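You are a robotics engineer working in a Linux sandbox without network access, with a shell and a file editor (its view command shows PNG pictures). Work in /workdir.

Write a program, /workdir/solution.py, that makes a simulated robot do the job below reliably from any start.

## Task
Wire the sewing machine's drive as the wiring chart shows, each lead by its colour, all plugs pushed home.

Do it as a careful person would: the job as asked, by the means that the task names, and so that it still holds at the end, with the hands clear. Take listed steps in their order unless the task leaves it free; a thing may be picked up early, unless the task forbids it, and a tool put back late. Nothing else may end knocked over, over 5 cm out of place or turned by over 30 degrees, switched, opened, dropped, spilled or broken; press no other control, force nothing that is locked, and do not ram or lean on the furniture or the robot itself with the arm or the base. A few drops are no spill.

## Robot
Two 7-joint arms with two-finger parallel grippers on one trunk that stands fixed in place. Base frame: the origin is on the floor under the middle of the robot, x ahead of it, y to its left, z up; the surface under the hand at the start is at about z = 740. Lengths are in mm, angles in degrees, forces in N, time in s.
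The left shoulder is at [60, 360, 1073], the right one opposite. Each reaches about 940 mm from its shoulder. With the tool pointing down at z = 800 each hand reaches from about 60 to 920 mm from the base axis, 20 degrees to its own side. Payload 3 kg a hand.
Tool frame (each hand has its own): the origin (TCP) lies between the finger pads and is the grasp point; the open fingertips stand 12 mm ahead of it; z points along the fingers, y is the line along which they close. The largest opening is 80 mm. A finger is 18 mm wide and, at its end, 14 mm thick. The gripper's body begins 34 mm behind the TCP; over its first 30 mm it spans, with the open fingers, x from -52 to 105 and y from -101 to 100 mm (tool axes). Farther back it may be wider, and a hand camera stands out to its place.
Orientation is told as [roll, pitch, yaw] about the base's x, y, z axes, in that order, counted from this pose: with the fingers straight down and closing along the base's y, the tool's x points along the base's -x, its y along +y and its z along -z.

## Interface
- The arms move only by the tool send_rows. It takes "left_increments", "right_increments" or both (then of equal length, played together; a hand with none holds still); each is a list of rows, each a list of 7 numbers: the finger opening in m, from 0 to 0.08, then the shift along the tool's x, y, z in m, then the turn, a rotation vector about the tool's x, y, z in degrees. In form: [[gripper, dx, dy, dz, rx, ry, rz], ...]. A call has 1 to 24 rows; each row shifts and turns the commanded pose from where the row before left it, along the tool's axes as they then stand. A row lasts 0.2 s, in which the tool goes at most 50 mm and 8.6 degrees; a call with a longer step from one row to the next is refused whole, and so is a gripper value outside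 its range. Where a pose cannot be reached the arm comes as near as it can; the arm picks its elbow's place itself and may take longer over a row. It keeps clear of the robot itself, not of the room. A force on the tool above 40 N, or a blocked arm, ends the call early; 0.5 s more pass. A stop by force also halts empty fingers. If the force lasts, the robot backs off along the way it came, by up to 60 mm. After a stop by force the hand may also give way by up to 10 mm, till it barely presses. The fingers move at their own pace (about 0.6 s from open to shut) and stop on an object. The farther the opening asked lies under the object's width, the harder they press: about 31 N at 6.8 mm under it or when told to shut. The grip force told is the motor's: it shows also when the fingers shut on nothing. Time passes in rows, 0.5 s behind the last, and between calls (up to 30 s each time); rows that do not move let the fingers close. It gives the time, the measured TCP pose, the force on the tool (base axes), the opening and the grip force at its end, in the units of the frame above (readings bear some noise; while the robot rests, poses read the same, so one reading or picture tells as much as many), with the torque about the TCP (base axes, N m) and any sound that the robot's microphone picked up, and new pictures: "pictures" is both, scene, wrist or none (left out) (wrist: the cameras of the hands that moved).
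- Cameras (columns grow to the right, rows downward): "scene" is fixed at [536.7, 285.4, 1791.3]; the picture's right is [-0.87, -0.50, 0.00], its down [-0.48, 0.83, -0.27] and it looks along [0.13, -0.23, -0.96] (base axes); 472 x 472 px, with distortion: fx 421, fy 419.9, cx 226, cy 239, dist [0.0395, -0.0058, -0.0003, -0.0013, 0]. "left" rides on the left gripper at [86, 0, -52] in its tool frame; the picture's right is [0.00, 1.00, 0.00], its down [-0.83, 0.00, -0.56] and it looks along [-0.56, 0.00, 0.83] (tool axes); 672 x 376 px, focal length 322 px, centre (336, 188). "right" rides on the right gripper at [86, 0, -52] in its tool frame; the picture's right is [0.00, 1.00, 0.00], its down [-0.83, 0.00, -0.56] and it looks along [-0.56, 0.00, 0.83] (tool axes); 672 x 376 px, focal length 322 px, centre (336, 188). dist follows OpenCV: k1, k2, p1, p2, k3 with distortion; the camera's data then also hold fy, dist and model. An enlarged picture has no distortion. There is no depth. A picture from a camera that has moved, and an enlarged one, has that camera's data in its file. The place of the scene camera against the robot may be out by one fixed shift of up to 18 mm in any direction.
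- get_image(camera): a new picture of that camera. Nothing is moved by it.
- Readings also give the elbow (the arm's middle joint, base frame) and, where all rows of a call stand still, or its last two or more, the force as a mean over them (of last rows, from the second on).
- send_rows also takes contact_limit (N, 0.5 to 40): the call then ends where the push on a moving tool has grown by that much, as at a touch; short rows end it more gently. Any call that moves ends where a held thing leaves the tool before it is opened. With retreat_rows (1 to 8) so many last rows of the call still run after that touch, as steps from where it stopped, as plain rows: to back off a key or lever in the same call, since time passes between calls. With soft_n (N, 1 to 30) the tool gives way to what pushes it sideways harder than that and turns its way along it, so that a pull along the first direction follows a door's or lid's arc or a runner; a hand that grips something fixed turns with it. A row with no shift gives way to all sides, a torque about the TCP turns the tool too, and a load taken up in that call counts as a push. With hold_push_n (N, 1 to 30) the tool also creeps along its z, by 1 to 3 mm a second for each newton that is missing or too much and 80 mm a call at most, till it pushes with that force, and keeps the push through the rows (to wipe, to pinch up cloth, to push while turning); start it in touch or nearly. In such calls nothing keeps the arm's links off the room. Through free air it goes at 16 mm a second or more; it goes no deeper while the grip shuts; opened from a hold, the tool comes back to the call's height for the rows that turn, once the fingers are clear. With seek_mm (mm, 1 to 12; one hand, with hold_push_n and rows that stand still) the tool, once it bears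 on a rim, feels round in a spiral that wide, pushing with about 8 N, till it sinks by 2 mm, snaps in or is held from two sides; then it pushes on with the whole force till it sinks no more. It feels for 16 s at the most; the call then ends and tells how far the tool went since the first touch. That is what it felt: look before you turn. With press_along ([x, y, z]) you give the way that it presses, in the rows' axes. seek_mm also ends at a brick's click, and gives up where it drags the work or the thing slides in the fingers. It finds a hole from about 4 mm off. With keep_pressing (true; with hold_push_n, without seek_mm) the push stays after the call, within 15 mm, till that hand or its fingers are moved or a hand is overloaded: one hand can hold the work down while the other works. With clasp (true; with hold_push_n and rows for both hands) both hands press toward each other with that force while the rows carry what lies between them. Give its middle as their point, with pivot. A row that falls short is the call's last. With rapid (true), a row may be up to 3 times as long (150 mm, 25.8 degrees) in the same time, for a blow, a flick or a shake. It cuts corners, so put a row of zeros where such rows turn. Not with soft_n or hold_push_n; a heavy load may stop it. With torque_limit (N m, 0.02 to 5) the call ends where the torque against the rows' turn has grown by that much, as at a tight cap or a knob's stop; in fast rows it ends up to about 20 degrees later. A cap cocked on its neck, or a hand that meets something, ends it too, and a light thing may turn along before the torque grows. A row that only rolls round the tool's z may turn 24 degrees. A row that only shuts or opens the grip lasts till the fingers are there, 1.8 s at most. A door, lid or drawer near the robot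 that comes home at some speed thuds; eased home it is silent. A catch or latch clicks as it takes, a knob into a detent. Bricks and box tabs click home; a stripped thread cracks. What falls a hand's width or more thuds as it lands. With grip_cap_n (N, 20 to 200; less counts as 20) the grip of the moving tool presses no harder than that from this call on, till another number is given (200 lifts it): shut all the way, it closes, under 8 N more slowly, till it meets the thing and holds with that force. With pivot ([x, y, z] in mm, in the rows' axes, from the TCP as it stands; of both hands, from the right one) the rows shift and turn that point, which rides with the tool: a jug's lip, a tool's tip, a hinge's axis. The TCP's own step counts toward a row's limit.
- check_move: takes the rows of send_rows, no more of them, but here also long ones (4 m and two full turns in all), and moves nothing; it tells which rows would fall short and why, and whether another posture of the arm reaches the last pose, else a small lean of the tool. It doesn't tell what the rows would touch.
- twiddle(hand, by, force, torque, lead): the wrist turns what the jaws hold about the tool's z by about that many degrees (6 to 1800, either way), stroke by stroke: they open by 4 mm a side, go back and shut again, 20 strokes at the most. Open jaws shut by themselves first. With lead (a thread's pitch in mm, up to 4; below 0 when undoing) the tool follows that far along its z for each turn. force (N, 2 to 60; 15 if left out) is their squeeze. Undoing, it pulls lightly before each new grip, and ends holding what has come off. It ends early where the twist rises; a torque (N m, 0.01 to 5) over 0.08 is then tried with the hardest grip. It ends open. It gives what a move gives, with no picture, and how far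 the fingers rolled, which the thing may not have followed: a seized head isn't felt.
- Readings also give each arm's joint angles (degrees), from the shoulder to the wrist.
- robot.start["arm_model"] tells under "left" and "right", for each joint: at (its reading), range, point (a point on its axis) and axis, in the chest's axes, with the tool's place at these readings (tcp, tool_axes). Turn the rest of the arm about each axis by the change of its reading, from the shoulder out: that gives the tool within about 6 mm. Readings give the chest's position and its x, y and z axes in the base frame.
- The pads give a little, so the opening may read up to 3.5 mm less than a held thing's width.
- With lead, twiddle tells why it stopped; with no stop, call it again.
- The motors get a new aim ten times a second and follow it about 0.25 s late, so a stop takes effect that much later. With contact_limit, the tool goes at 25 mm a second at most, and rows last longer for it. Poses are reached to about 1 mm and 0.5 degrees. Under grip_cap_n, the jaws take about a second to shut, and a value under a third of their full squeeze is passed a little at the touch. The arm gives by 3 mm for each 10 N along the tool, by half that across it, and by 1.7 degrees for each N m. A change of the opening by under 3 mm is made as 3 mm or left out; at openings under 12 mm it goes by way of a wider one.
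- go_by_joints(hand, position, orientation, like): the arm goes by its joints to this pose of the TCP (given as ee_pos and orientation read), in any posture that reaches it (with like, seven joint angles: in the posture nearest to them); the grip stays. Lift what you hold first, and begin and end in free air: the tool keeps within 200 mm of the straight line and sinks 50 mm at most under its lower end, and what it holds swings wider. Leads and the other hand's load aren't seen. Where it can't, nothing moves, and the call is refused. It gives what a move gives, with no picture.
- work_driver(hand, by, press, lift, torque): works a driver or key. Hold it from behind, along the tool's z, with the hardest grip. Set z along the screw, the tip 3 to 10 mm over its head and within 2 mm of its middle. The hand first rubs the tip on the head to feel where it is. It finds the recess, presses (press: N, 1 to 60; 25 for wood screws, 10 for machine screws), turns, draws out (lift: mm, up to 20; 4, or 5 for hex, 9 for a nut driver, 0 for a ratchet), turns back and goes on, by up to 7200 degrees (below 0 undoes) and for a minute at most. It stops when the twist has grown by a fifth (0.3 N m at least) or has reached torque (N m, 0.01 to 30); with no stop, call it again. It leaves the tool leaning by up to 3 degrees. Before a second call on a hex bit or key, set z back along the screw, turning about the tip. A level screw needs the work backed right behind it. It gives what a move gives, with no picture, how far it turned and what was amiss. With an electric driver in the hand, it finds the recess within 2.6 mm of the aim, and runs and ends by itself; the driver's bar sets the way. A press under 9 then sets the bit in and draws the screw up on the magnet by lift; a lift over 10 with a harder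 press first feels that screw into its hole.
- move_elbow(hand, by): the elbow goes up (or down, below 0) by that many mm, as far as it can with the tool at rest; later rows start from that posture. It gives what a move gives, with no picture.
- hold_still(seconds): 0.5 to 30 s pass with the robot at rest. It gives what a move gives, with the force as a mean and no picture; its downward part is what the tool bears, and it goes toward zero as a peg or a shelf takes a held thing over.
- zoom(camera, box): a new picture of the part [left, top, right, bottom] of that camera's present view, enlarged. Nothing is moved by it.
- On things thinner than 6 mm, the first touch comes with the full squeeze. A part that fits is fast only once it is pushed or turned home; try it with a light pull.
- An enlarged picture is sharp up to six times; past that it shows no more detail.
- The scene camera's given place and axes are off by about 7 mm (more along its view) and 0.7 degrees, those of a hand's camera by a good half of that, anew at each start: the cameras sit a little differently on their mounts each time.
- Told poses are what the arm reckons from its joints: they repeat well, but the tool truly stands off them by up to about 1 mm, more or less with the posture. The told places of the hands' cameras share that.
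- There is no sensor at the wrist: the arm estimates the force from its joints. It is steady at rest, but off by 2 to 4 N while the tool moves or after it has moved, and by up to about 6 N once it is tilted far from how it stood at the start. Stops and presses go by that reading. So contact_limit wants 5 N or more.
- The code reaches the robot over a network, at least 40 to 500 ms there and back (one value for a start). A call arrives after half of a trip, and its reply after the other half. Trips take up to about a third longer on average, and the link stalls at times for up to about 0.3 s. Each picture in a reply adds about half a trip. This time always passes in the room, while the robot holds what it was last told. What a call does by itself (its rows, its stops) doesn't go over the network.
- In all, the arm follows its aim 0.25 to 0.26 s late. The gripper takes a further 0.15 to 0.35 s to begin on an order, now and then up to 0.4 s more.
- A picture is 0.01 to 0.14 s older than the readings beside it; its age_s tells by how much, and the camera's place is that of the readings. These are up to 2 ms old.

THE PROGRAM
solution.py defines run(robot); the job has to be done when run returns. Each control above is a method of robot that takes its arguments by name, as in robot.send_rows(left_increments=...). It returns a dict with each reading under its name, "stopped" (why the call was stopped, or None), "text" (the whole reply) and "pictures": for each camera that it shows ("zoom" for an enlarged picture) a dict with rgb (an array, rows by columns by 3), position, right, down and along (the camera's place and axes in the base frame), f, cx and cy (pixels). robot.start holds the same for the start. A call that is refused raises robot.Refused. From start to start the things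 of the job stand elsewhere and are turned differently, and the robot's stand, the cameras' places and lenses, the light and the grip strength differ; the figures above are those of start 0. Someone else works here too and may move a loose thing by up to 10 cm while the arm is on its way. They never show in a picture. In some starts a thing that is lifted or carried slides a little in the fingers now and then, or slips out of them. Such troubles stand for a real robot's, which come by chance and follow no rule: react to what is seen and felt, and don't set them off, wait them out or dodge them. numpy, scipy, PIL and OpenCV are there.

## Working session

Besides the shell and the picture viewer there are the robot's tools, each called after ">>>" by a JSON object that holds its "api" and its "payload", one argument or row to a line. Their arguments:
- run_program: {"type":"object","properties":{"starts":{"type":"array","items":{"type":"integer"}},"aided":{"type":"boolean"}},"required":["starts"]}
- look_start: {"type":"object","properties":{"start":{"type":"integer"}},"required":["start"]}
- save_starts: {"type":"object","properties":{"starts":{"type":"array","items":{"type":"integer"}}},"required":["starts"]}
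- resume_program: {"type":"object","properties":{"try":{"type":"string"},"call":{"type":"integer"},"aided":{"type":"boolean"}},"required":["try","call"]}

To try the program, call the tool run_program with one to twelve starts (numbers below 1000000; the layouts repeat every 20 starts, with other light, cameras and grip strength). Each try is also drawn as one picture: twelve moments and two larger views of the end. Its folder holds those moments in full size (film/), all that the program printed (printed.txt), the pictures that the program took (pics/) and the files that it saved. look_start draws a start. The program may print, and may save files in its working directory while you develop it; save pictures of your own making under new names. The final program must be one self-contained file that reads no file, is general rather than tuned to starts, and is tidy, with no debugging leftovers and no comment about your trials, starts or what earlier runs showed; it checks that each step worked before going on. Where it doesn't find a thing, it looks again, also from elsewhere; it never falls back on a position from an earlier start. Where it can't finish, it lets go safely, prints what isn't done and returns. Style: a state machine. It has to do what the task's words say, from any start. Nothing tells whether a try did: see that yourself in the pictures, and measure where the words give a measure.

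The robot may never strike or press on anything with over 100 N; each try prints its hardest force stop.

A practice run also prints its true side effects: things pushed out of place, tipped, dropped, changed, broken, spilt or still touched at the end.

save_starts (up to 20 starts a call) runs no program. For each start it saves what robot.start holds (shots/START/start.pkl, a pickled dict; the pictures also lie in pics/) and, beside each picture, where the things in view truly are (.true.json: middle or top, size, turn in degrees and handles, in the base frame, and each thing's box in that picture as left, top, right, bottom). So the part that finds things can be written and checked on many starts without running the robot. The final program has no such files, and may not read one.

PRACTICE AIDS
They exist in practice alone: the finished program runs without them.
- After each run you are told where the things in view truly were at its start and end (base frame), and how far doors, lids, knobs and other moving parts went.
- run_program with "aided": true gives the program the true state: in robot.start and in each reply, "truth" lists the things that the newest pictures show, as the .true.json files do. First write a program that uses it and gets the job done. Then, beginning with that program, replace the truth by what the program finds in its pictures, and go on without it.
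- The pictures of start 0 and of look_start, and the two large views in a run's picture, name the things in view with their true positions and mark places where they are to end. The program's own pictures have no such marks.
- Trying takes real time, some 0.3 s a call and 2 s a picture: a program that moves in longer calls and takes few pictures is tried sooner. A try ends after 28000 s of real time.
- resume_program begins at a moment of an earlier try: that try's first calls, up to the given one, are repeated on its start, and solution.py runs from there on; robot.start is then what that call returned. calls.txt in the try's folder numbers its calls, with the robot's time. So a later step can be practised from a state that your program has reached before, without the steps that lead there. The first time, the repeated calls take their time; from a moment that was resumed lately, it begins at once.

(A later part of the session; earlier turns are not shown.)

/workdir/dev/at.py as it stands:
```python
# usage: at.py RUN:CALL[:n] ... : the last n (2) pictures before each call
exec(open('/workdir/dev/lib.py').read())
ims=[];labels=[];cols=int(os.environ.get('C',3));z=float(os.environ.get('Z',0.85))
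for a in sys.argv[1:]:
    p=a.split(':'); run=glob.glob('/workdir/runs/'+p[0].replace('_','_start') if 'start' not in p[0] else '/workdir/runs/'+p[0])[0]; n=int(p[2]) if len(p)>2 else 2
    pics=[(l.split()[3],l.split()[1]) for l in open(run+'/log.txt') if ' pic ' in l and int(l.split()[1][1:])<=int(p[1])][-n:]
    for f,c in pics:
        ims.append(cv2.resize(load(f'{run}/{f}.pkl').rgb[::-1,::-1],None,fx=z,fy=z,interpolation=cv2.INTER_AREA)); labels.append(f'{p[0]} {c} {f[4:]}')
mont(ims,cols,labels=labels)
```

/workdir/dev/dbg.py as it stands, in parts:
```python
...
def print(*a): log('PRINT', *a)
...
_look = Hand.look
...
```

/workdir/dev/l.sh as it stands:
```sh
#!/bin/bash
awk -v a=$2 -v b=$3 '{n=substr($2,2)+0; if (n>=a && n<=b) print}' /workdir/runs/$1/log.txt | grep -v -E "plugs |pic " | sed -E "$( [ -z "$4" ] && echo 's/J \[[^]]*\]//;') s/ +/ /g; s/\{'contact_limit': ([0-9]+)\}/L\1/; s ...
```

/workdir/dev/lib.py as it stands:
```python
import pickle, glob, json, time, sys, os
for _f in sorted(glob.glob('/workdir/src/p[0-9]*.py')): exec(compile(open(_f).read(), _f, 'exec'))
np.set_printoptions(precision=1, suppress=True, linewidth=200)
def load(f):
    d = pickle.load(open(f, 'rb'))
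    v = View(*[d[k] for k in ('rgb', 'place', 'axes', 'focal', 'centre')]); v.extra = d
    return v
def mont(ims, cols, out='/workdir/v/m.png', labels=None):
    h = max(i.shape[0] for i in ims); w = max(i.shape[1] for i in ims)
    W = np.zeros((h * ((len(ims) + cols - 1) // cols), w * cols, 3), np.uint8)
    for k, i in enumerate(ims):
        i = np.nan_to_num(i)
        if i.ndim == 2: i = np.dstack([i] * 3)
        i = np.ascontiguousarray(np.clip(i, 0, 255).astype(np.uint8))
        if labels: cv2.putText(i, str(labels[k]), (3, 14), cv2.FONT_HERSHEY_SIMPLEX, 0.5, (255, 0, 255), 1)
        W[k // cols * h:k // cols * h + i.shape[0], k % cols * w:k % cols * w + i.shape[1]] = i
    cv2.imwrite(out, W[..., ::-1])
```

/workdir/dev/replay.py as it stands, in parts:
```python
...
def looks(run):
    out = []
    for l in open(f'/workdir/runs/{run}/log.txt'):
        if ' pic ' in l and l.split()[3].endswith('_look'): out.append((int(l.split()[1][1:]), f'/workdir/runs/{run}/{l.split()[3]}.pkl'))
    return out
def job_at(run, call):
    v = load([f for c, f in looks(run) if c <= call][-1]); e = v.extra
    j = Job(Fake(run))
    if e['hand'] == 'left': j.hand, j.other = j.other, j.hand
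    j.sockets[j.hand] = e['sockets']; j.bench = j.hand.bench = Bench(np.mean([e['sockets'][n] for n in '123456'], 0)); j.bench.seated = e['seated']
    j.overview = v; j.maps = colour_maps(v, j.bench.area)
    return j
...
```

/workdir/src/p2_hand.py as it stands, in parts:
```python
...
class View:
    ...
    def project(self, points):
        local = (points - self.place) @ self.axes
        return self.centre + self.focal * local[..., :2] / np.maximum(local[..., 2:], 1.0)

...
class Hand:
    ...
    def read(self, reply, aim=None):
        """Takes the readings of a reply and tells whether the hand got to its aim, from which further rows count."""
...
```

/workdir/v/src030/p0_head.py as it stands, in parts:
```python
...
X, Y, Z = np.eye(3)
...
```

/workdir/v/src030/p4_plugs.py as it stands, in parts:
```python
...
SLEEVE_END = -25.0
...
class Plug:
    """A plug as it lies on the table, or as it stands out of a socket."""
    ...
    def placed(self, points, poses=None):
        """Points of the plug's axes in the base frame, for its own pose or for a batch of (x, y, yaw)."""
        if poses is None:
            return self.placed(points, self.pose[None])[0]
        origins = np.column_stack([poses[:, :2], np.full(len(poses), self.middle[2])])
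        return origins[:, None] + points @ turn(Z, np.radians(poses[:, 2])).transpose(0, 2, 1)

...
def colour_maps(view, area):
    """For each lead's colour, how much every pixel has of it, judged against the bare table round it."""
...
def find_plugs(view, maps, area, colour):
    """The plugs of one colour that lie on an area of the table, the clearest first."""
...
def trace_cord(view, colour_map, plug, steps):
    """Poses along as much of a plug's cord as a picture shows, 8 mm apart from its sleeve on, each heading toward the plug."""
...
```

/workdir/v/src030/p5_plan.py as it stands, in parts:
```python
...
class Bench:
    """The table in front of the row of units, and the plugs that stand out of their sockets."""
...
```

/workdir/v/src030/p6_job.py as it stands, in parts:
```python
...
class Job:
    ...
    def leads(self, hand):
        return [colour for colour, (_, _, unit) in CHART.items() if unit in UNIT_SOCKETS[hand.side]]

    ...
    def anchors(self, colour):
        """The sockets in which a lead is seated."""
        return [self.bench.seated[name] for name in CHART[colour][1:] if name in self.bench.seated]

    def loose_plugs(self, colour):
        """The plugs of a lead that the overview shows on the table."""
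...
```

```bash
cd /workdir && dev/s '033_start30' 200 | head -20; dev/s '033_start44' 200 | head -12; C=3 Z=0.85 python dev/at.py 033_30:366:1 033_30:372:1 033_30:400:2 033_44:273:1 033_44:300:1
```

```text
== 033_start30
F 645 Y 100
19 c14 white d130 y32 109°  sk-8 op21 RUN-24 c2.6 lamp |w12.2 |h9.2 ok
94 c56 black d157 y-152 113°  op19 c0.4 lifter |w12.0 |h10.0 ok
157 c97 blue d73 y-111 88° BODY sk-52 ln22 op54 c5.9 None |w29.4 |to d232 y-115 36° c3.9
200 c120 blue d37 y-114 73° BODY sk-52 op54 c5.8 None |w16.2 |to d118 y-58 73° c3.4
240 c143 blue d114 y-47 81°  op25 c0.4 panel |w16.3 |h10.7 ok
329 c198 green d226 y10 -76°  op25 c1.2 treadle !!c206 take: met green plug
355 c214 green d226 y10 -77°  op25 RUN22 c2.4 treadle |w16.3 |h7.7 ok
430 c257 red d87 y20 -88° BODY sk52 ln10 op54 c5.5 None |w30.7 |to d120 y-83 -36° c4.8
471 c280 red d117 y-85 -85°  op24 c0.4 None |w17.1 |to d118 y-136 -85° c2.7
509 c303 red d9 y-94 -91° CORD sk15 ln22 op26 c14.1 None |w2.6 |to d218 y172 -31° c4.5
554 c325 red d62 y33 -50°  sk15 op32 c1.4 power |w17.1 |h9.9 ok
622 c366 yellow d257 y108 -106° BODY sk-60 op54 c6.8 None |w16.5 |to d225 y101 -106° c1.0 <c382 thud>
661 c388 green d307 y319 230° CORD sk-180 op26 c8.4 None |w3.2 |to d122 y336 50° c2.0 SHORT
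713 c413 green d304 y299 245° CORD sk-180 ln10 op26 c8.4 None |w2.7 |to d122 y340 65° c2.0 SHORT
764 c440 green d309 y326 225° CORD ln22 op26 c8.4 None |w3.0 |to d134 y327 225° c3.8
808 c461 green d306 y318 230° CORD sk15 ln22 op36 c8.8 None |w3.4 |to d134 y341 245° c3.0
851 c482 green d307 y311 240° CORD sk-165 ln10 op36 c8.8 None |w2.7 |to d122 y330 75° c2.1 SHORT
901 c509 green d309 y308 235° CORD ln22 op26 c8.4 None |w2.6 |to d134 y331 235° c3.2
== 033_start44
F 645 Y 50
19 c13 white d230 y-151 100°  op19 c0.3 lamp |w11.5 |h10.5 |E n3 6.5(2.3,3.4) |P n9 11.8(2.7,2.6) snap
102 c56 black d155 y-114 87°  op19 RUN-46 c5.4 lifter |w11.2 |h12.6 |E n1 3.4(1.5,0.1) |P n13 16.(1.6,1.6) snap
173 c103 blue d100 y-102 62°  op23 RUN22 c2.7 None |w16.3 |to d167 y-79 48° c2.5
213 c128 blue d66 y-114 68°  sk-30 op39 c3.0 panel |w16.3 |h12.7 |E n2 7.7(2.3,0.2) |P n9 13.3(2.1,0.5) snap
300 c184 green d204 y105 -89°  op23 c1.9 treadle |w16.3 |h9.5 ok
371 c227 red d73 y9 -111° BODY sk128 ln22 op60 c7.0 None |w17.0 |to d123 y-117 39° c7.7
414 c250 red d110 y-106 -122°  sk38 op40 c2.8 None |w17.0 |to d168 y-223 -122° c6.1
461 c273 red d10 y-176 -90° CORD sk15 ln22 op26 c12.9 None |w2.6 <c285 thud> |to d254 y48 -30° c1.6
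504 c295 red d117 y-37 -46°  sk-8 op28 c1.4 power |w17.0 |h9.0 ok
578 c341 white d268 y-223 67°  op19 c0.5 6 |w11.8 !!c357 carry: HELD
```

View /workdir/v/m.png

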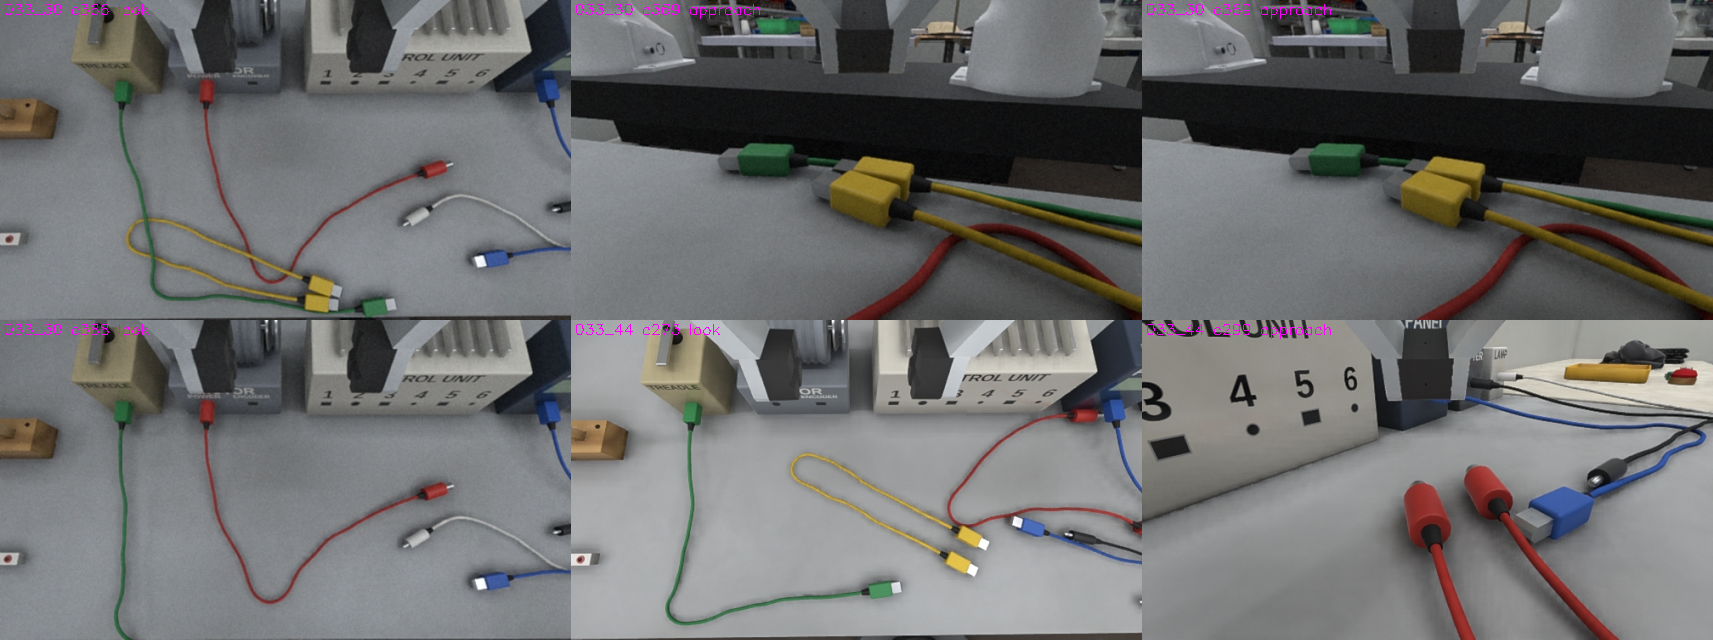

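```bash
cd /workdir && C=3 Z=0.85 python dev/at.py 033_30:257:1 033_30:280:1 033_30:303:1 033_30:325:1 033_44:227:1 033_44:250:1 033_44:273:1 033_44:295:1; dev/l.sh 033_start30 372 388; dev/l.sh 033_start44 278 295
```

```text
c372 l [395.2 212.0 774.5] [0.2 -29.9 -166.1] F [-1.5 -0.6 2.1] w 53.9 0.2 
c372 STATE take left
c373 l L8 [395.1 212.2 755.4] [0.2 -29.9 -166.1] F [-2.3 0.0 2.2] w 53.9 0.1 
c374 l [395.1 212.2 755.5] [0.2 -29.9 -166.1] F [-2.3 0.1 1.9] w 16.5 16.6 
c374 NOTE took w 16.5 dz 0.1 move_aside
c374 STATE move_aside left
c376 l L10 [395.0 212.2 765.1] [0.2 -29.9 -166.1] F [-2.3 -0.4 1.6] w 17.9 0.3 
c378 l L10 [420.3 201.1 765.0] [0.0 -30.0 -106.0] F [-3.7 -0.9 0.2] w 16.3 16.5 
c378 NOTE spot BODY (420 201 -106) sk-60 ln30 op54 c1.0 w 16.3
c378 STATE put_down left
c379 l L8 [420.2 201.4 756.5] [0.0 -30.1 -106.1] F [-3.7 0.3 1.8] w 16.3 16.6 
c380 l [420.3 201.4 755.1] [0.0 -30.1 -106.1] F [-3.9 -0.1 0.3] w 25.4 0.2 
c380 STATE rise left
c382 l L10 [417.2 201.1 791.2] [0.0 -30.1 -106.1] F [-2.8 -1.1 0.1] w 25.3 0.0 heard: thud
c384 l L10 [416.8 200.5 810.6] [0.2 0.2 -106.0] F [-0.7 0.0 -0.1] w 40.3 0.0 
c386 l L10 [416.8 201.0 979.8] [0.2 0.1 -106.1] F [-0.8 -1.4 -0.8] w 40.3 0.0 
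c386 STATE look left
c387 go_b l [521.9 250.2 1030.0] [0.0 20.8 0.1] F [-1.7 0.5 0.6] w 40.3 0.0 
c388 STATE choose left
c388 grasp green(337.6 418.8 230 m0.00) CORD (351 436 50) sk-180 ln30 op26 c8.4 None cpu 0.4
c388 STATE approach left
c278 l L10 [579.0 17.7 777.7] [0.1 -22.2 -30.5] F [0.3 -1.1 -0.9] w 0.0 25.2 
c279 l [578.7 17.4 777.7] [0.1 -22.2 -30.5] F [0.3 -1.3 -1.0] w 25.9 0.0 
c279 STATE take left
c280 l L8 [578.3 17.7 754.8] [0.1 -22.2 -30.5] F [0.9 -0.6 -0.8] w 25.9 0.0 
c281 l [578.2 17.9 754.9] [0.1 -22.2 -30.5] F [-0.1 -0.5 -0.2] w 2.6 31.7 
c281 NOTE took w 2.6 dz -0.1 move_aside
c281 STATE move_aside left
c283 l L10 [578.1 17.9 776.0] [0.1 -22.2 -30.5] F [0.6 -1.2 -2.2] w 2.6 32.5 
c285 l L10 [391.8 97.7 777.5] [-0.1 -21.9 -30.5] F [0.5 -0.8 -0.7] w 2.6 32.1 heard: thud
c285 NOTE spot CORD (391 98 -30) sk15 ln22 op26 c1.6 w 2.6
c285 STATE put_down left
c286 l L8 [391.9 98.0 755.4] [-0.1 -21.9 -30.5] F [-0.3 -1.0 -1.1] w 2.6 31.7 
c287 l [391.8 98.1 755.4] [-0.1 -21.8 -30.5] F [-0.3 -1.0 -1.1] w 11.5 0.1 
c287 STATE rise left
c289 l L10 [388.2 97.7 791.7] [-0.1 -21.9 -30.5] F [0.8 0.3 -1.9] w 11.5 0.0 
c291 l L10 [388.2 97.5 811.8] [0.1 -0.2 -30.6] F [-0.2 -0.9 -1.8] w 40.6 0.0 
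c293 l L10 [388.2 98.0 979.6] [0.0 0.1 -30.5] F [1.9 -0.9 -2.2] w 40.6 0.0 
c293 STATE look left
c294 go_b l [522.6 199.9 1030.6] [0.0 21.1 0.0] F [0.8 -0.7 -1.7] w 40.6 0.1 
c295 STATE choose left
c295 grasp red(528.8 12.4 -46 m0.89) BEHIND (524 19 -53) sk-8 ln30 op28 c1.4 power cpu 0.4
c295 STATE approach left
```

View /workdir/v/m.png

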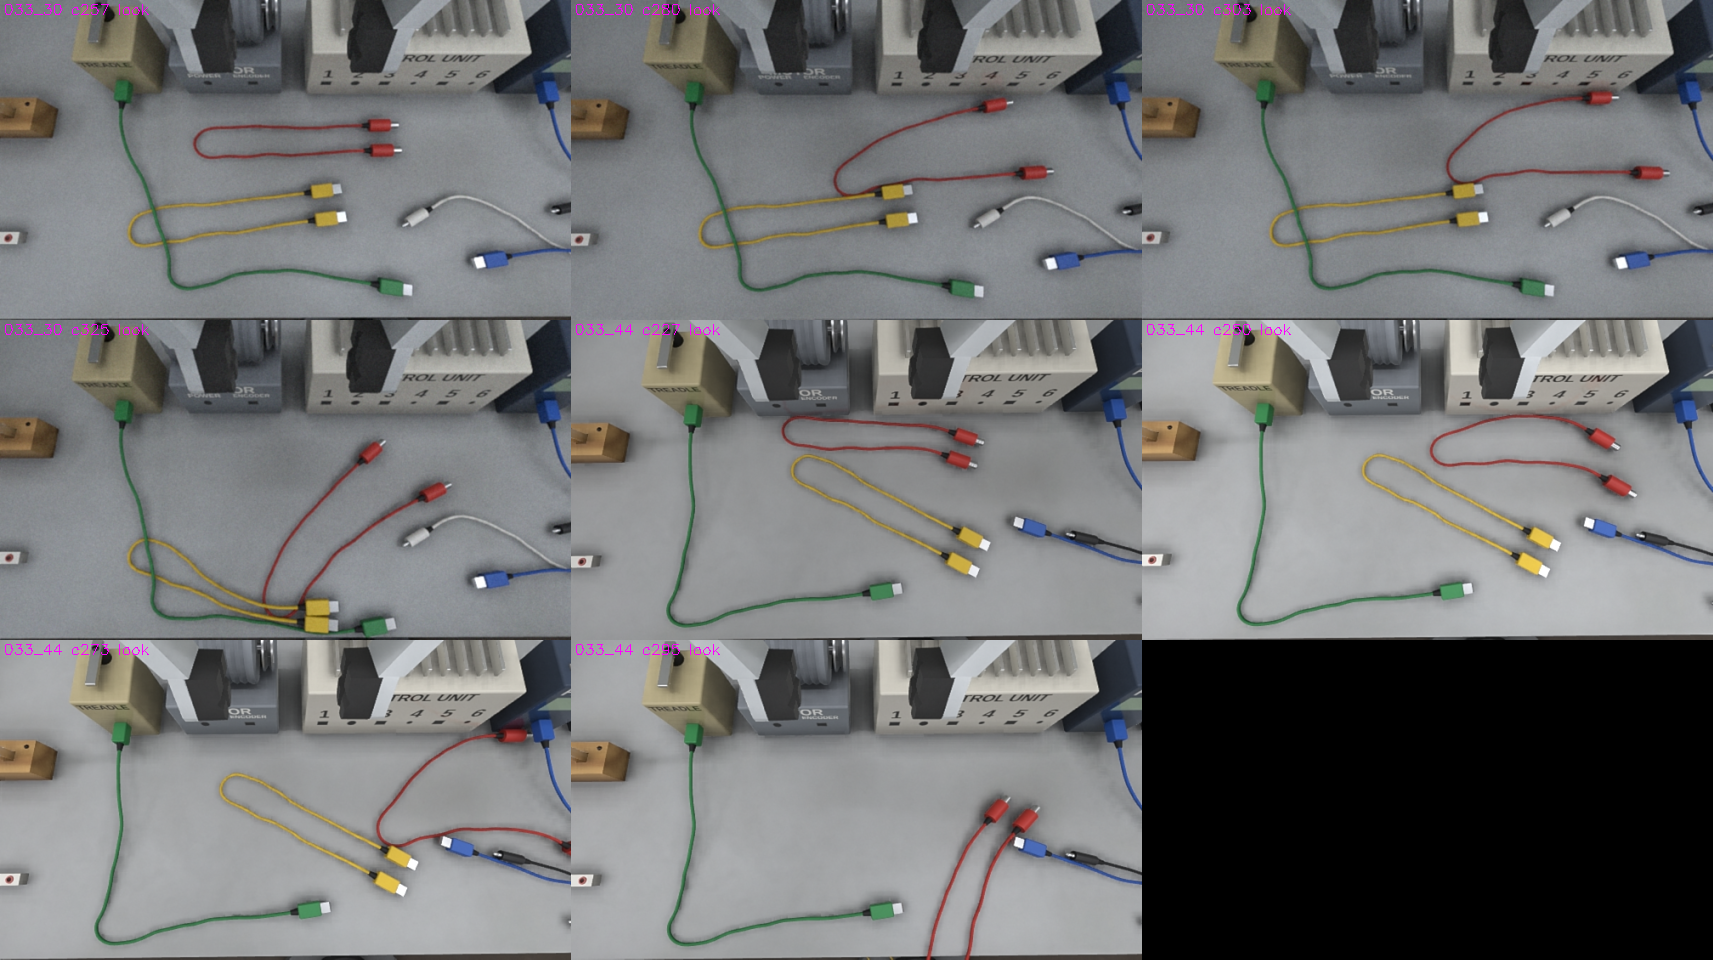

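```bash
cd /workdir && dev/s '033_start38' 200 | head -14;  C=3 Z=0.85 python dev/at.py 033_38:13:1 033_38:70:1 033_38:120:1 033_38:393:1 033_38:428:1 033_38:800:1
```

```text
== 033_start38
F 644 Y -1
21 c13 white d200 y-39 98°  ln26 op19 c2.3 lamp |w11.6 |h7.5 ok |UNHOOK c48 z77
111 c60 black d144 y-159 87°  op19 c0.3 lifter |w11.6 |h8.8 ok
181 c100 blue d100 y-95 81°  op39 c3.9 None |w16.2 |to d182 y-100 66° c3.4
225 c123 blue d64 y-102 80° BODY sk-45 ln22 op54 c5.3 None |w16.2 |to d128 y-94 80° c1.7
268 c146 blue d125 y-78 78°  sk8 op29 c0.9 panel |w16.2 |h9.0 ok
363 c200 green d208 y35 -78°  op23 c2.0 treadle |w16.2 |h9.0 ok
443 c241 red d139 y-14 -93°  op24 c2.1 None |w16.8 |to d172 y-5 -93° c0.8
484 c264 red d104 y-17 -95°  sk22 op36 c1.9 power |w16.8 |h9.8 ok
561 c304 yellow d130 y171 -88°  op23 c10.4 encoder |w17.4 |h20.9 |E n2 6.4(-1.5,-1.6) |P n9 13.5(-0.9,-4.5) snap
638 c350 white d236 y-89 93°  op19 c0.3 6 |w11.6 |h8.7 ok
711 c393 black d296 y-199 90° CORD sk-180 ln10 op26 c8.4 None !!c401 take: the fingers missed the black plug SHORT REF… |UNHOOK c410 z60 SHORT REF REF
766 c428 black d294 y-198 90° CORD ln22 op26 c8.4 None !!c436 take: the fingers missed the black plug SHORT
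```

View /workdir/v/m.png

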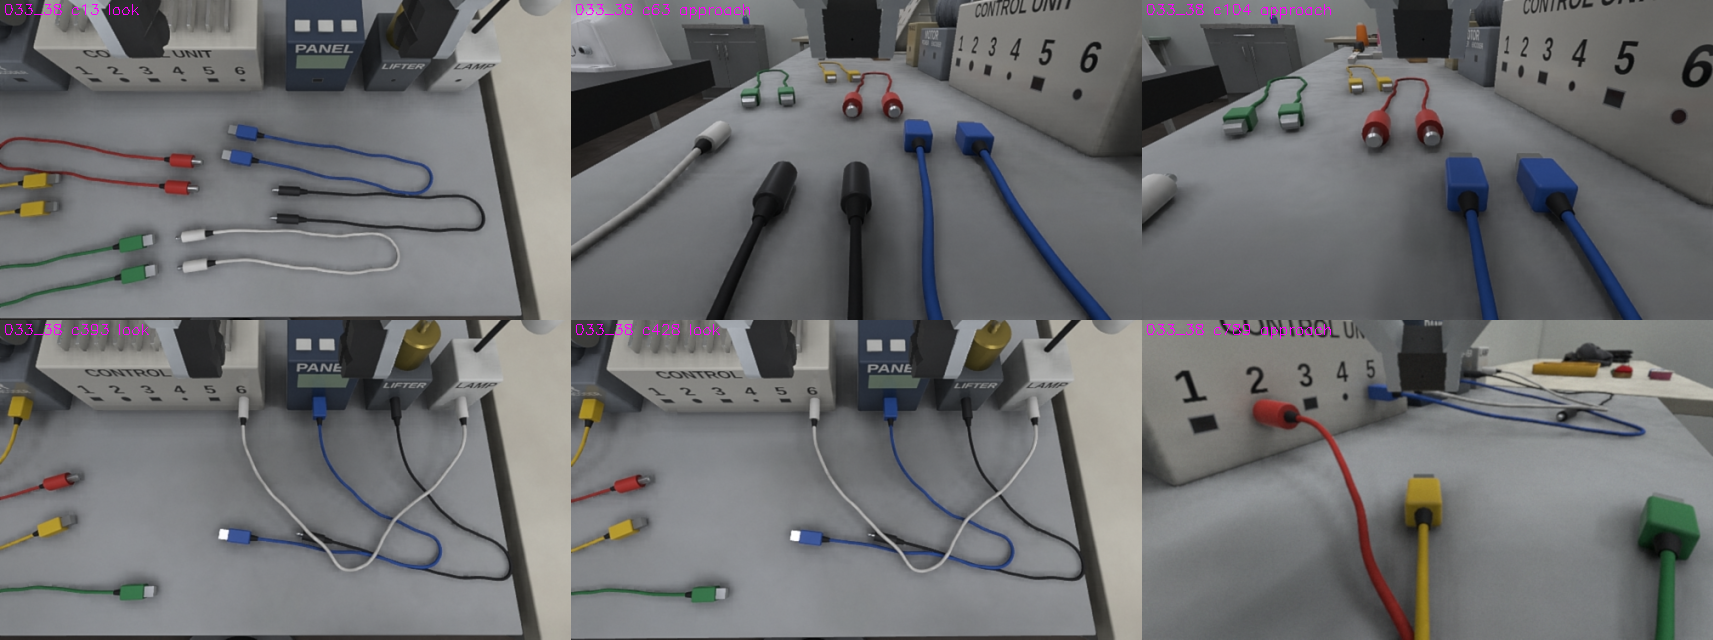

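```bash
cd /workdir && cat dev/replay.py; cat > dev/x.py <<'EOF'
exec(open('/workdir/dev/lib.py').read())
fs=sorted(glob.glob('/workdir/runs/033_start38/*_look.pkl'))+sorted(glob.glob('/workdir/runs/033_start38/*_check.pkl'))
ims=[]
for f in fs:
    v=load(f); d=v.extra
    if d['hand']!='right' or d['call']<340 or 430<d['call']<680: continue
    b=Bench(np.mean([d['sockets'][n] for n in '123456'],0)); maps=colour_maps(v,b.area)
    print(f[-14:],d['call'],[(round(p.x),round(p.y),round(p.yaw),round(p.match,2)) for p in find_plugs(v,maps,b.area,'black')])
    s=d['sockets']['lifter']; cord=trace_cord(v,maps['black'],Plug('black',s[0]-14,s[1],0.0,seated=True),70)
    im=np.ascontiguousarray(np.dstack([maps['black']*255]*3).astype(np.uint8)); 
    for p in v.project(np.c_[cord[:,:2],np.full(len(cord),746)]): cv2.circle(im,tuple(np.round(p).astype(int)),2,(255,0,0),-1)
    ims+= [v.rgb[::-1,::-1], im[::-1,::-1]]
mont(ims[:8],2)
EOF
python dev/x.py
```

```text
# replay(run, call): a Job as it stood at the overview taken at that call
exec(open('/workdir/dev/lib.py').read())
class Fake:
    Refused = KeyError
    def __init__(s, run):
        s.start = dict(pickle.load(open('/workdir/shots/0/start.pkl', 'rb')), **pickle.load(open(f'/workdir/runs/{run}/model.pk', 'rb')))
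def looks(run):
    out = []
    for l in open(f'/workdir/runs/{run}/log.txt'):
        if ' pic ' in l and l.split()[3].endswith('_look'): out.append((int(l.split()[1][1:]), f'/workdir/runs/{run}/{l.split()[3]}.pkl'))
    return out
def job_at(run, call):
    v = load([f for c, f in looks(run) if c <= call][-1]); e = v.extra
    j = Job(Fake(run))
    if e['hand'] == 'left': j.hand, j.other = j.other, j.hand
    j.sockets[j.hand] = e['sockets']; j.bench = j.hand.bench = Bench(np.mean([e['sockets'][n] for n in '123456'], 0)); j.bench.seated = e['seated']
    j.overview = v; j.maps = colour_maps(v, j.bench.area)
    return j
def P(j, p): return '%s d%.0f y%.0f %.0f° m%.2f' % (p.colour, j.bench.face - p.x, p.y - j.bench.middle, p.yaw, p.match)
def G(g): return g and '%s sk%.0f ln%.0f op%.0f run%.0f yaw%.0f c%.1f' % (g.hold, g.skew, g.lean, g.opening, g.run_in, wrap(g.yaw), g.cost)
if __name__ == '__main__' and sys.argv[0].endswith('replay.py'):
    for a in sys.argv[1:]:
        run, call = a.split(':'); j = job_at(run.replace('_', '_start'), int(call)); j.plugs = [p for c in filter(j.vacant, CHART) for p in j.loose_plugs(c)]; nxt = j.follow_cords(); best = j.best_plan()
        print(a, nxt.__name__, 'best', best and (P(j, best.grasp.plug), G(best.grasp), best.socket))
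        if best and best.grasp.hold == 'cord': print('    tug', [(round(j.bench.face - g.x), round(g.y - j.bench.middle), round(float(g.cost), 1)) for g in [best.grasp] + best.clutter.tugs(best.grasp, j.anchors(best.grasp.plug.colour))[:2]])
        if os.environ.get('V'):
          for rank, plug, socket in sorted(j.tasks(), key=lambda t: t[0]):
              c = Clutter(j.bench, j.overview, j.maps, j.plugs, plug)
              print('   %.0f' % rank, P(j, plug), socket, [(len(gs), G(gs[0]), round(float(j.hand.ease(*gs[0].pose())), 1)) for gs in map(c.grasps, ('behind', 'body', 'cord')) if gs])
8/029_look.pkl 350 [(465, -190, 77, np.float64(0.71)), (634, -312, -172, np.float64(0.45))]
8/031_look.pkl 393 [(643, -311, -2, np.float64(0.42)), (463, -189, 86, np.float64(0.41)), (627, -309, 169, np.float64(0.39))]
8/032_look.pkl 428 [(634, -311, 171, np.float64(0.41)), (465, -183, 82, np.float64(0.33)), (468, -201, 58, np.float64(0.33))]
8/045_look.pkl 681 [(635, -312, -173, np.float64(0.44)), (468, -201, 58, np.float64(0.32)), (464, -182, 86, np.float64(0.26))]
8/046_look.pkl 697 [(463, -189, 87, np.float64(0.41)), (643, -311, -2, np.float64(0.4)), (625, -309, 169, np.float64(0.38)), (453, -220, -112, np.float64(0.28))]
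8/050_look.pkl 743 [(635, -312, -173, np.float64(0.44)), (463, -198, 74, np.float64(0.27)), (464, -182, 87, np.float64(0.26))]
/057_check.pkl 872 [(465, -186, 77, np.float64(0.39)), (634, -311, 173, np.float64(0.39))]
```

View /workdir/v/m.png

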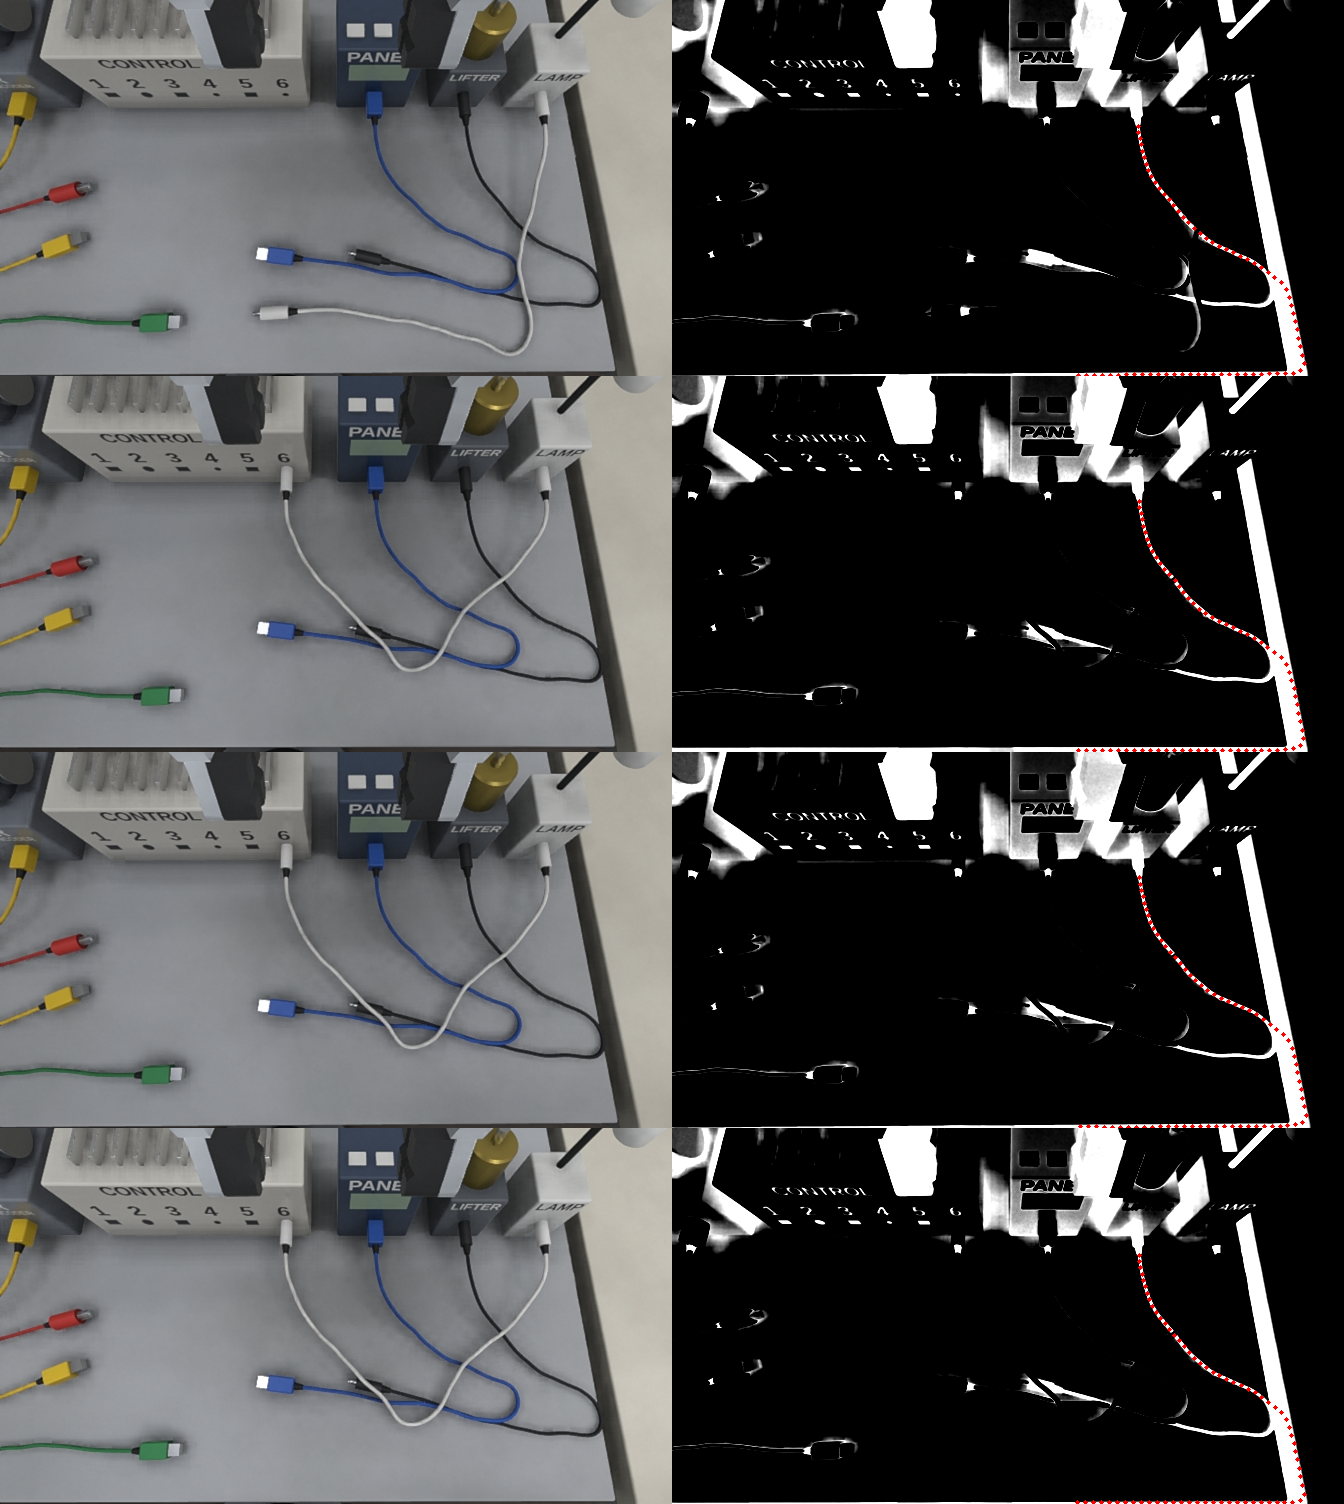

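```bash
cd /workdir && dev/l.sh 033_start44 350 358; dev/l.sh 033_start39 172 182;  dev/l.sh 033_start39 523 528; dev/s 033_start30 150 | sed -n 21,25p; dev/s 033_start31 170 | tail -8; C=3 Z=0.85 python dev/at.py 033_44:341:1 033_44:450:1 033_39:160:1 033_39:514:1 033_31:633:1 033_31:660:1 033_31:707:1 033_31:735:1 033_30:509:1
```

```text
c350 r [376.0 -182.1 755.0] [0.2 -29.8 67.0] F [-1.3 2.5 2.0] w 11.8 29.8 
c350 NOTE took w 11.8 dz -0.4 carry
c350 STATE carry right
c352 r L10 [372.5 -182.8 795.3] [0.2 -29.9 67.0] F [-1.8 2.7 0.7] w 11.8 29.1 
c354 r L10 [372.2 -183.5 813.8] [0.2 -29.9 67.0] F [-1.4 2.1 1.5] w 11.8 29.4 
c356 r L10 [393.0 -172.3 813.4] [-0.4 -29.8 59.9] F [-2.3 -3.4 0.0] T [-0.09 -0.13 -0.22] w 11.8 29.7 row 2 : touch
c357 r L7 [396.3 -171.8 813.1] [0.0 -29.8 59.2] F [-5.3 -2.1 0.2] T [-0.3 -0.32 -0.26] w 11.8 30.0 row 2 : touch
c357 PRINT carry: the right hand is held up at [ 396. -172. 813.]
c357 STATE recover right
c358 r L8 [396.4 -171.9 813.0] [0.0 -29.8 59.2] F [-5.0 -2.0 0.1] w 11.8 30.6 
c173 r L10 [605.9 -163.1 814.3] [0.0 -30.1 89.3] F [-0.3 -1.1 -1.2] w 16.2 27.2 
c175 r L10 [664.0 -146.2 814.6] [0.0 -30.1 0.0] F [0.9 -1.4 -1.3] w 16.2 26.7 
c176 go_b r [663.8 -146.4 814.4] [0.0 -30.0 0.2] F [2.2 -1.9 -0.4] w 16.2 26.4 
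c178 r L10 [695.6 -146.5 804.0] [0.0 -30.0 0.3] F [-0.1 0.1 -2.1] w 16.2 26.9 
c180 r L10 [696.1 -146.6 790.6] [-0.1 -30.0 0.2] F [-3.7 -0.8 0.5] T [0.2 -0.08 0.45] w 16.2 27.1 row 1 : touch
c181 r L7 [696.2 -146.8 790.7] [-0.1 -30.0 0.2] F [-0.7 -1.0 -0.2] T [0.16 -0.04 0.34] w 16.2 26.6 row 1 : touch
c181 PRINT carry: the right hand is held up at [ 696. -147. 791.]
c181 STATE recover right
c182 r L8 [637.2 -146.7 791.3] [0.0 -30.0 0.3] F [1.1 -1.4 -0.2] w 16.2 26.9 
c524 r L10 [576.2 -145.4 764.6] [-0.1 -29.9 137.6] F [-0.9 0.4 1.6] w 17.6 28.7 
c526 r L10 [555.3 -161.5 766.7] [-0.2 -29.9 138.0] F [1.4 -0.8 4.5] T [0.03 0.14 -0.03] w 2.5 28.3 row 2 : touch
c527 r L7 [555.3 -161.5 766.8] [-0.2 -29.9 138.0] F [0.6 -0.4 2.1] T [-0.01 0.11 -0.03] w 2.5 28.0 row 1 : touch
c527 PRINT move_aside: the right hand is held up at [ 555. -162. 767.]
c527 STATE recover right
c528 r L8 [555.4 -161.5 766.8] [-0.2 -29.9 138.0] F [0.8 -0.9 2.4] w 2.5 28.2 
945 c530 green d308 y308 235° CORD sk-180 ln22 op26 c9.2 None |w3.2 |to d110 y305 40° c3.1
987 c552 green d310 y299 230° CORD op26 c8.4 None |w2.7 |to d146 y341 230° c3.7
1031 c573 green d309 y307 235° CORD sk165 ln10 op36 c8.8 None |w2.6 |to d122 y306 400° c2.3 SHORT
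1082 c600 green d306 y308 230° CORD ln22 op18 c8.6 None |w3.0 |to d134 y335 225° c3.6
1137 c625 white d176 y-17 120°  op19 c0.3 6 |w11.7 |h8.6 ok
744 c451 yellow d157 y104 -89°  op25 c0.4 1 |w16.3 |h10.8 |E n1 3.4 |P n10 13. snap
812 c496 black d173 y-8 94°  op19 c0.3 4 |w11.8 |h9.4 ok
882 c542 green d236 y84 -92°  sk8 op29 c0.9 3 |w16.3 |h9.8 ok
953 c585 white d232 y-144 79°  op19 RUN-24 c6.3 6 |w11.8 dz2.6 |h8.2 |E n1 3. |P n11 14.5 snap
1028 c633 red d165 y150 -66°  sk22 op52 c11.1 2 |w19.0 !!c648 move_aside: HELD
1076 c660 red d163 y145 -54°  sk-30 op56 c11.7 2 |w17.1 !!c675 carry: HELD <c684 thud> |UNHOOK c685 z148 |UNHOOK c694 z143
1156 c707 red d86 y49 -49°  op28 c10.1 2 |w16.7 !!c721 carry: HELD
1197 c733 red d109 y46 -52°  op32 c10.1 2 |w16.7 |h8.9 ok |gaps tre:0.0 pow:-2.5 enc:-1.0(+1.5) 1:-1.5 3:0.0 2:-2.5 |gaps lam:-2.0 lif:1.0(+1.5) pan:-1.0 5:-1.5 4:2.5 6:-
```

View /workdir/v/m.png

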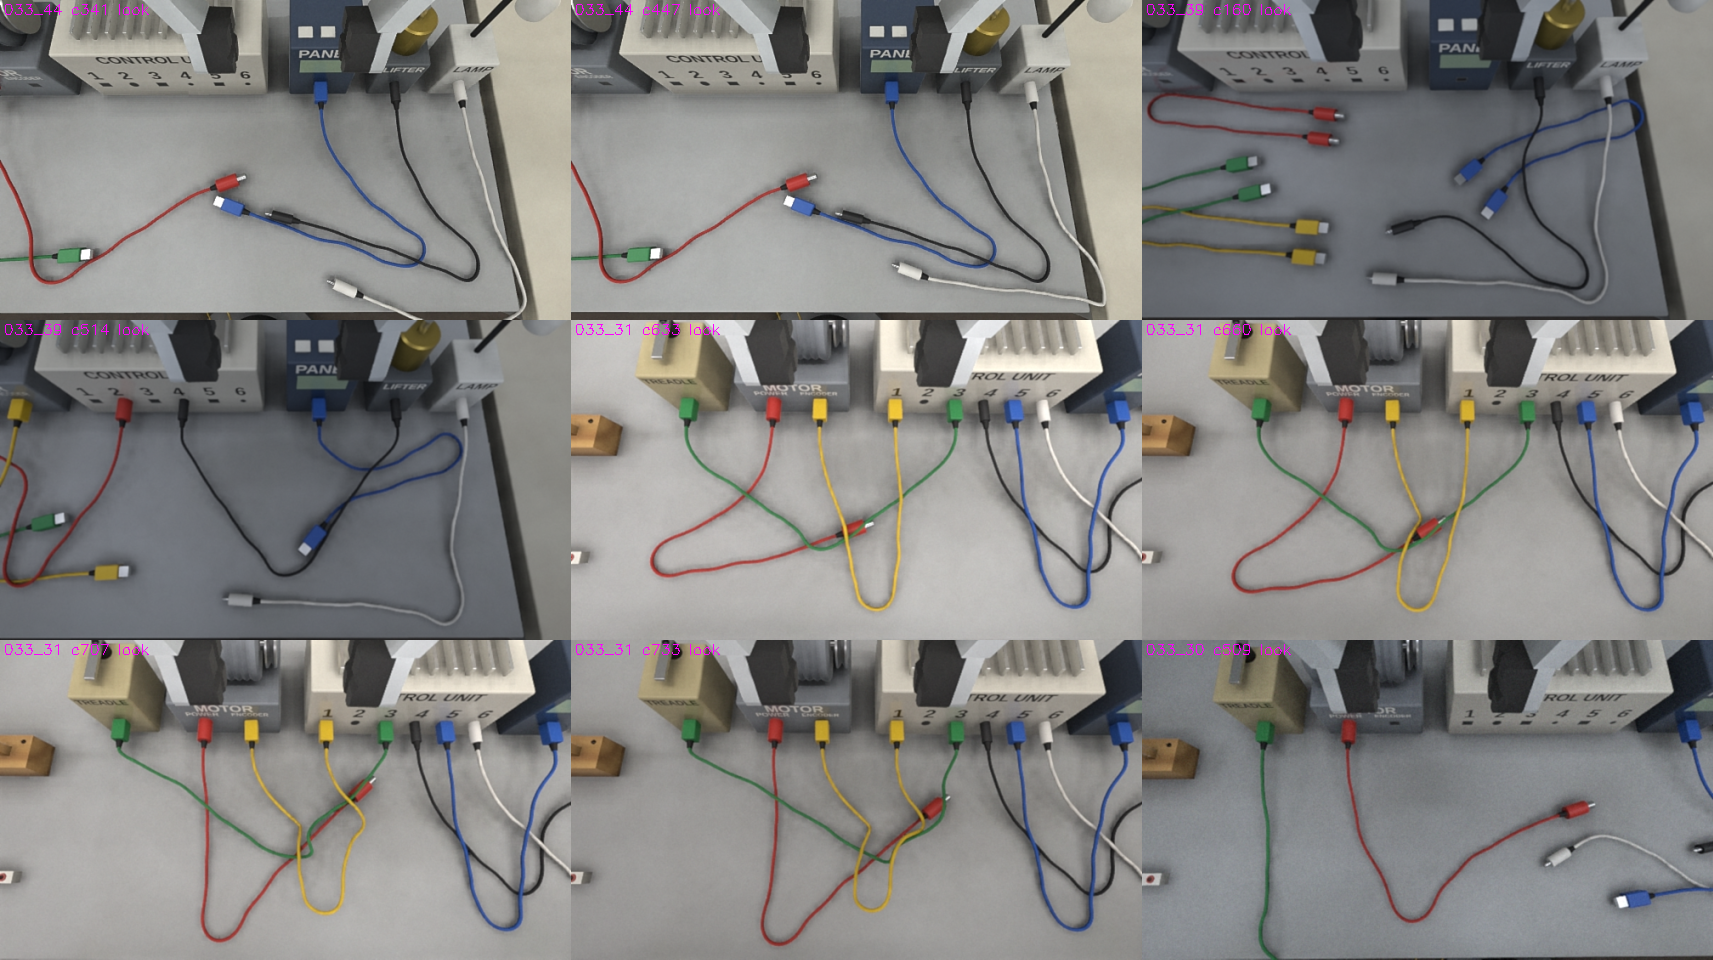

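```bash
cd /workdir && cat > dev/x.py <<'EOF'
exec(open('/workdir/dev/replay.py').read().split("if __name__")[0])
L={}
for run in ['033_start%d'%k for k in (34,35,36,37)]:
    for c,f in looks(run)[3:14:2]:
        j=job_at(run,c)
        for colour in j.leads(j.hand):
            an=j.anchors(colour); ps=j.loose_plugs(colour) if len(an)==1 else []
            if ps:
                cord=trace_cord(j.overview,j.maps[colour],Plug(colour,an[0][0]-14,an[0][1],0.0,seated=True),90)
                d=np.linalg.norm(cord[:,:2]-ps[0].placed(SLEEVE_END*X[None])[:,:2],axis=1)
                if d.min()<8: L.setdefault(colour,[]).append(8*int(np.argmin(d)))
print(L)
EOF
python dev/x.py
```

```text
{'black': [488, 488, 488, 480, 480, 472, 472, 480, 472], 'white': [488, 488, 488, 488, 488, 488, 488, 488, 488], 'green': [488, 488, 488, 480, 480, 480, 488, 488, 488, 488, 488, 488], 'yellow': [480, 480, 480, 488], 'red': [480, 480, 480, 496, 496], 'blue': [472, 480, 480, 480]}
```

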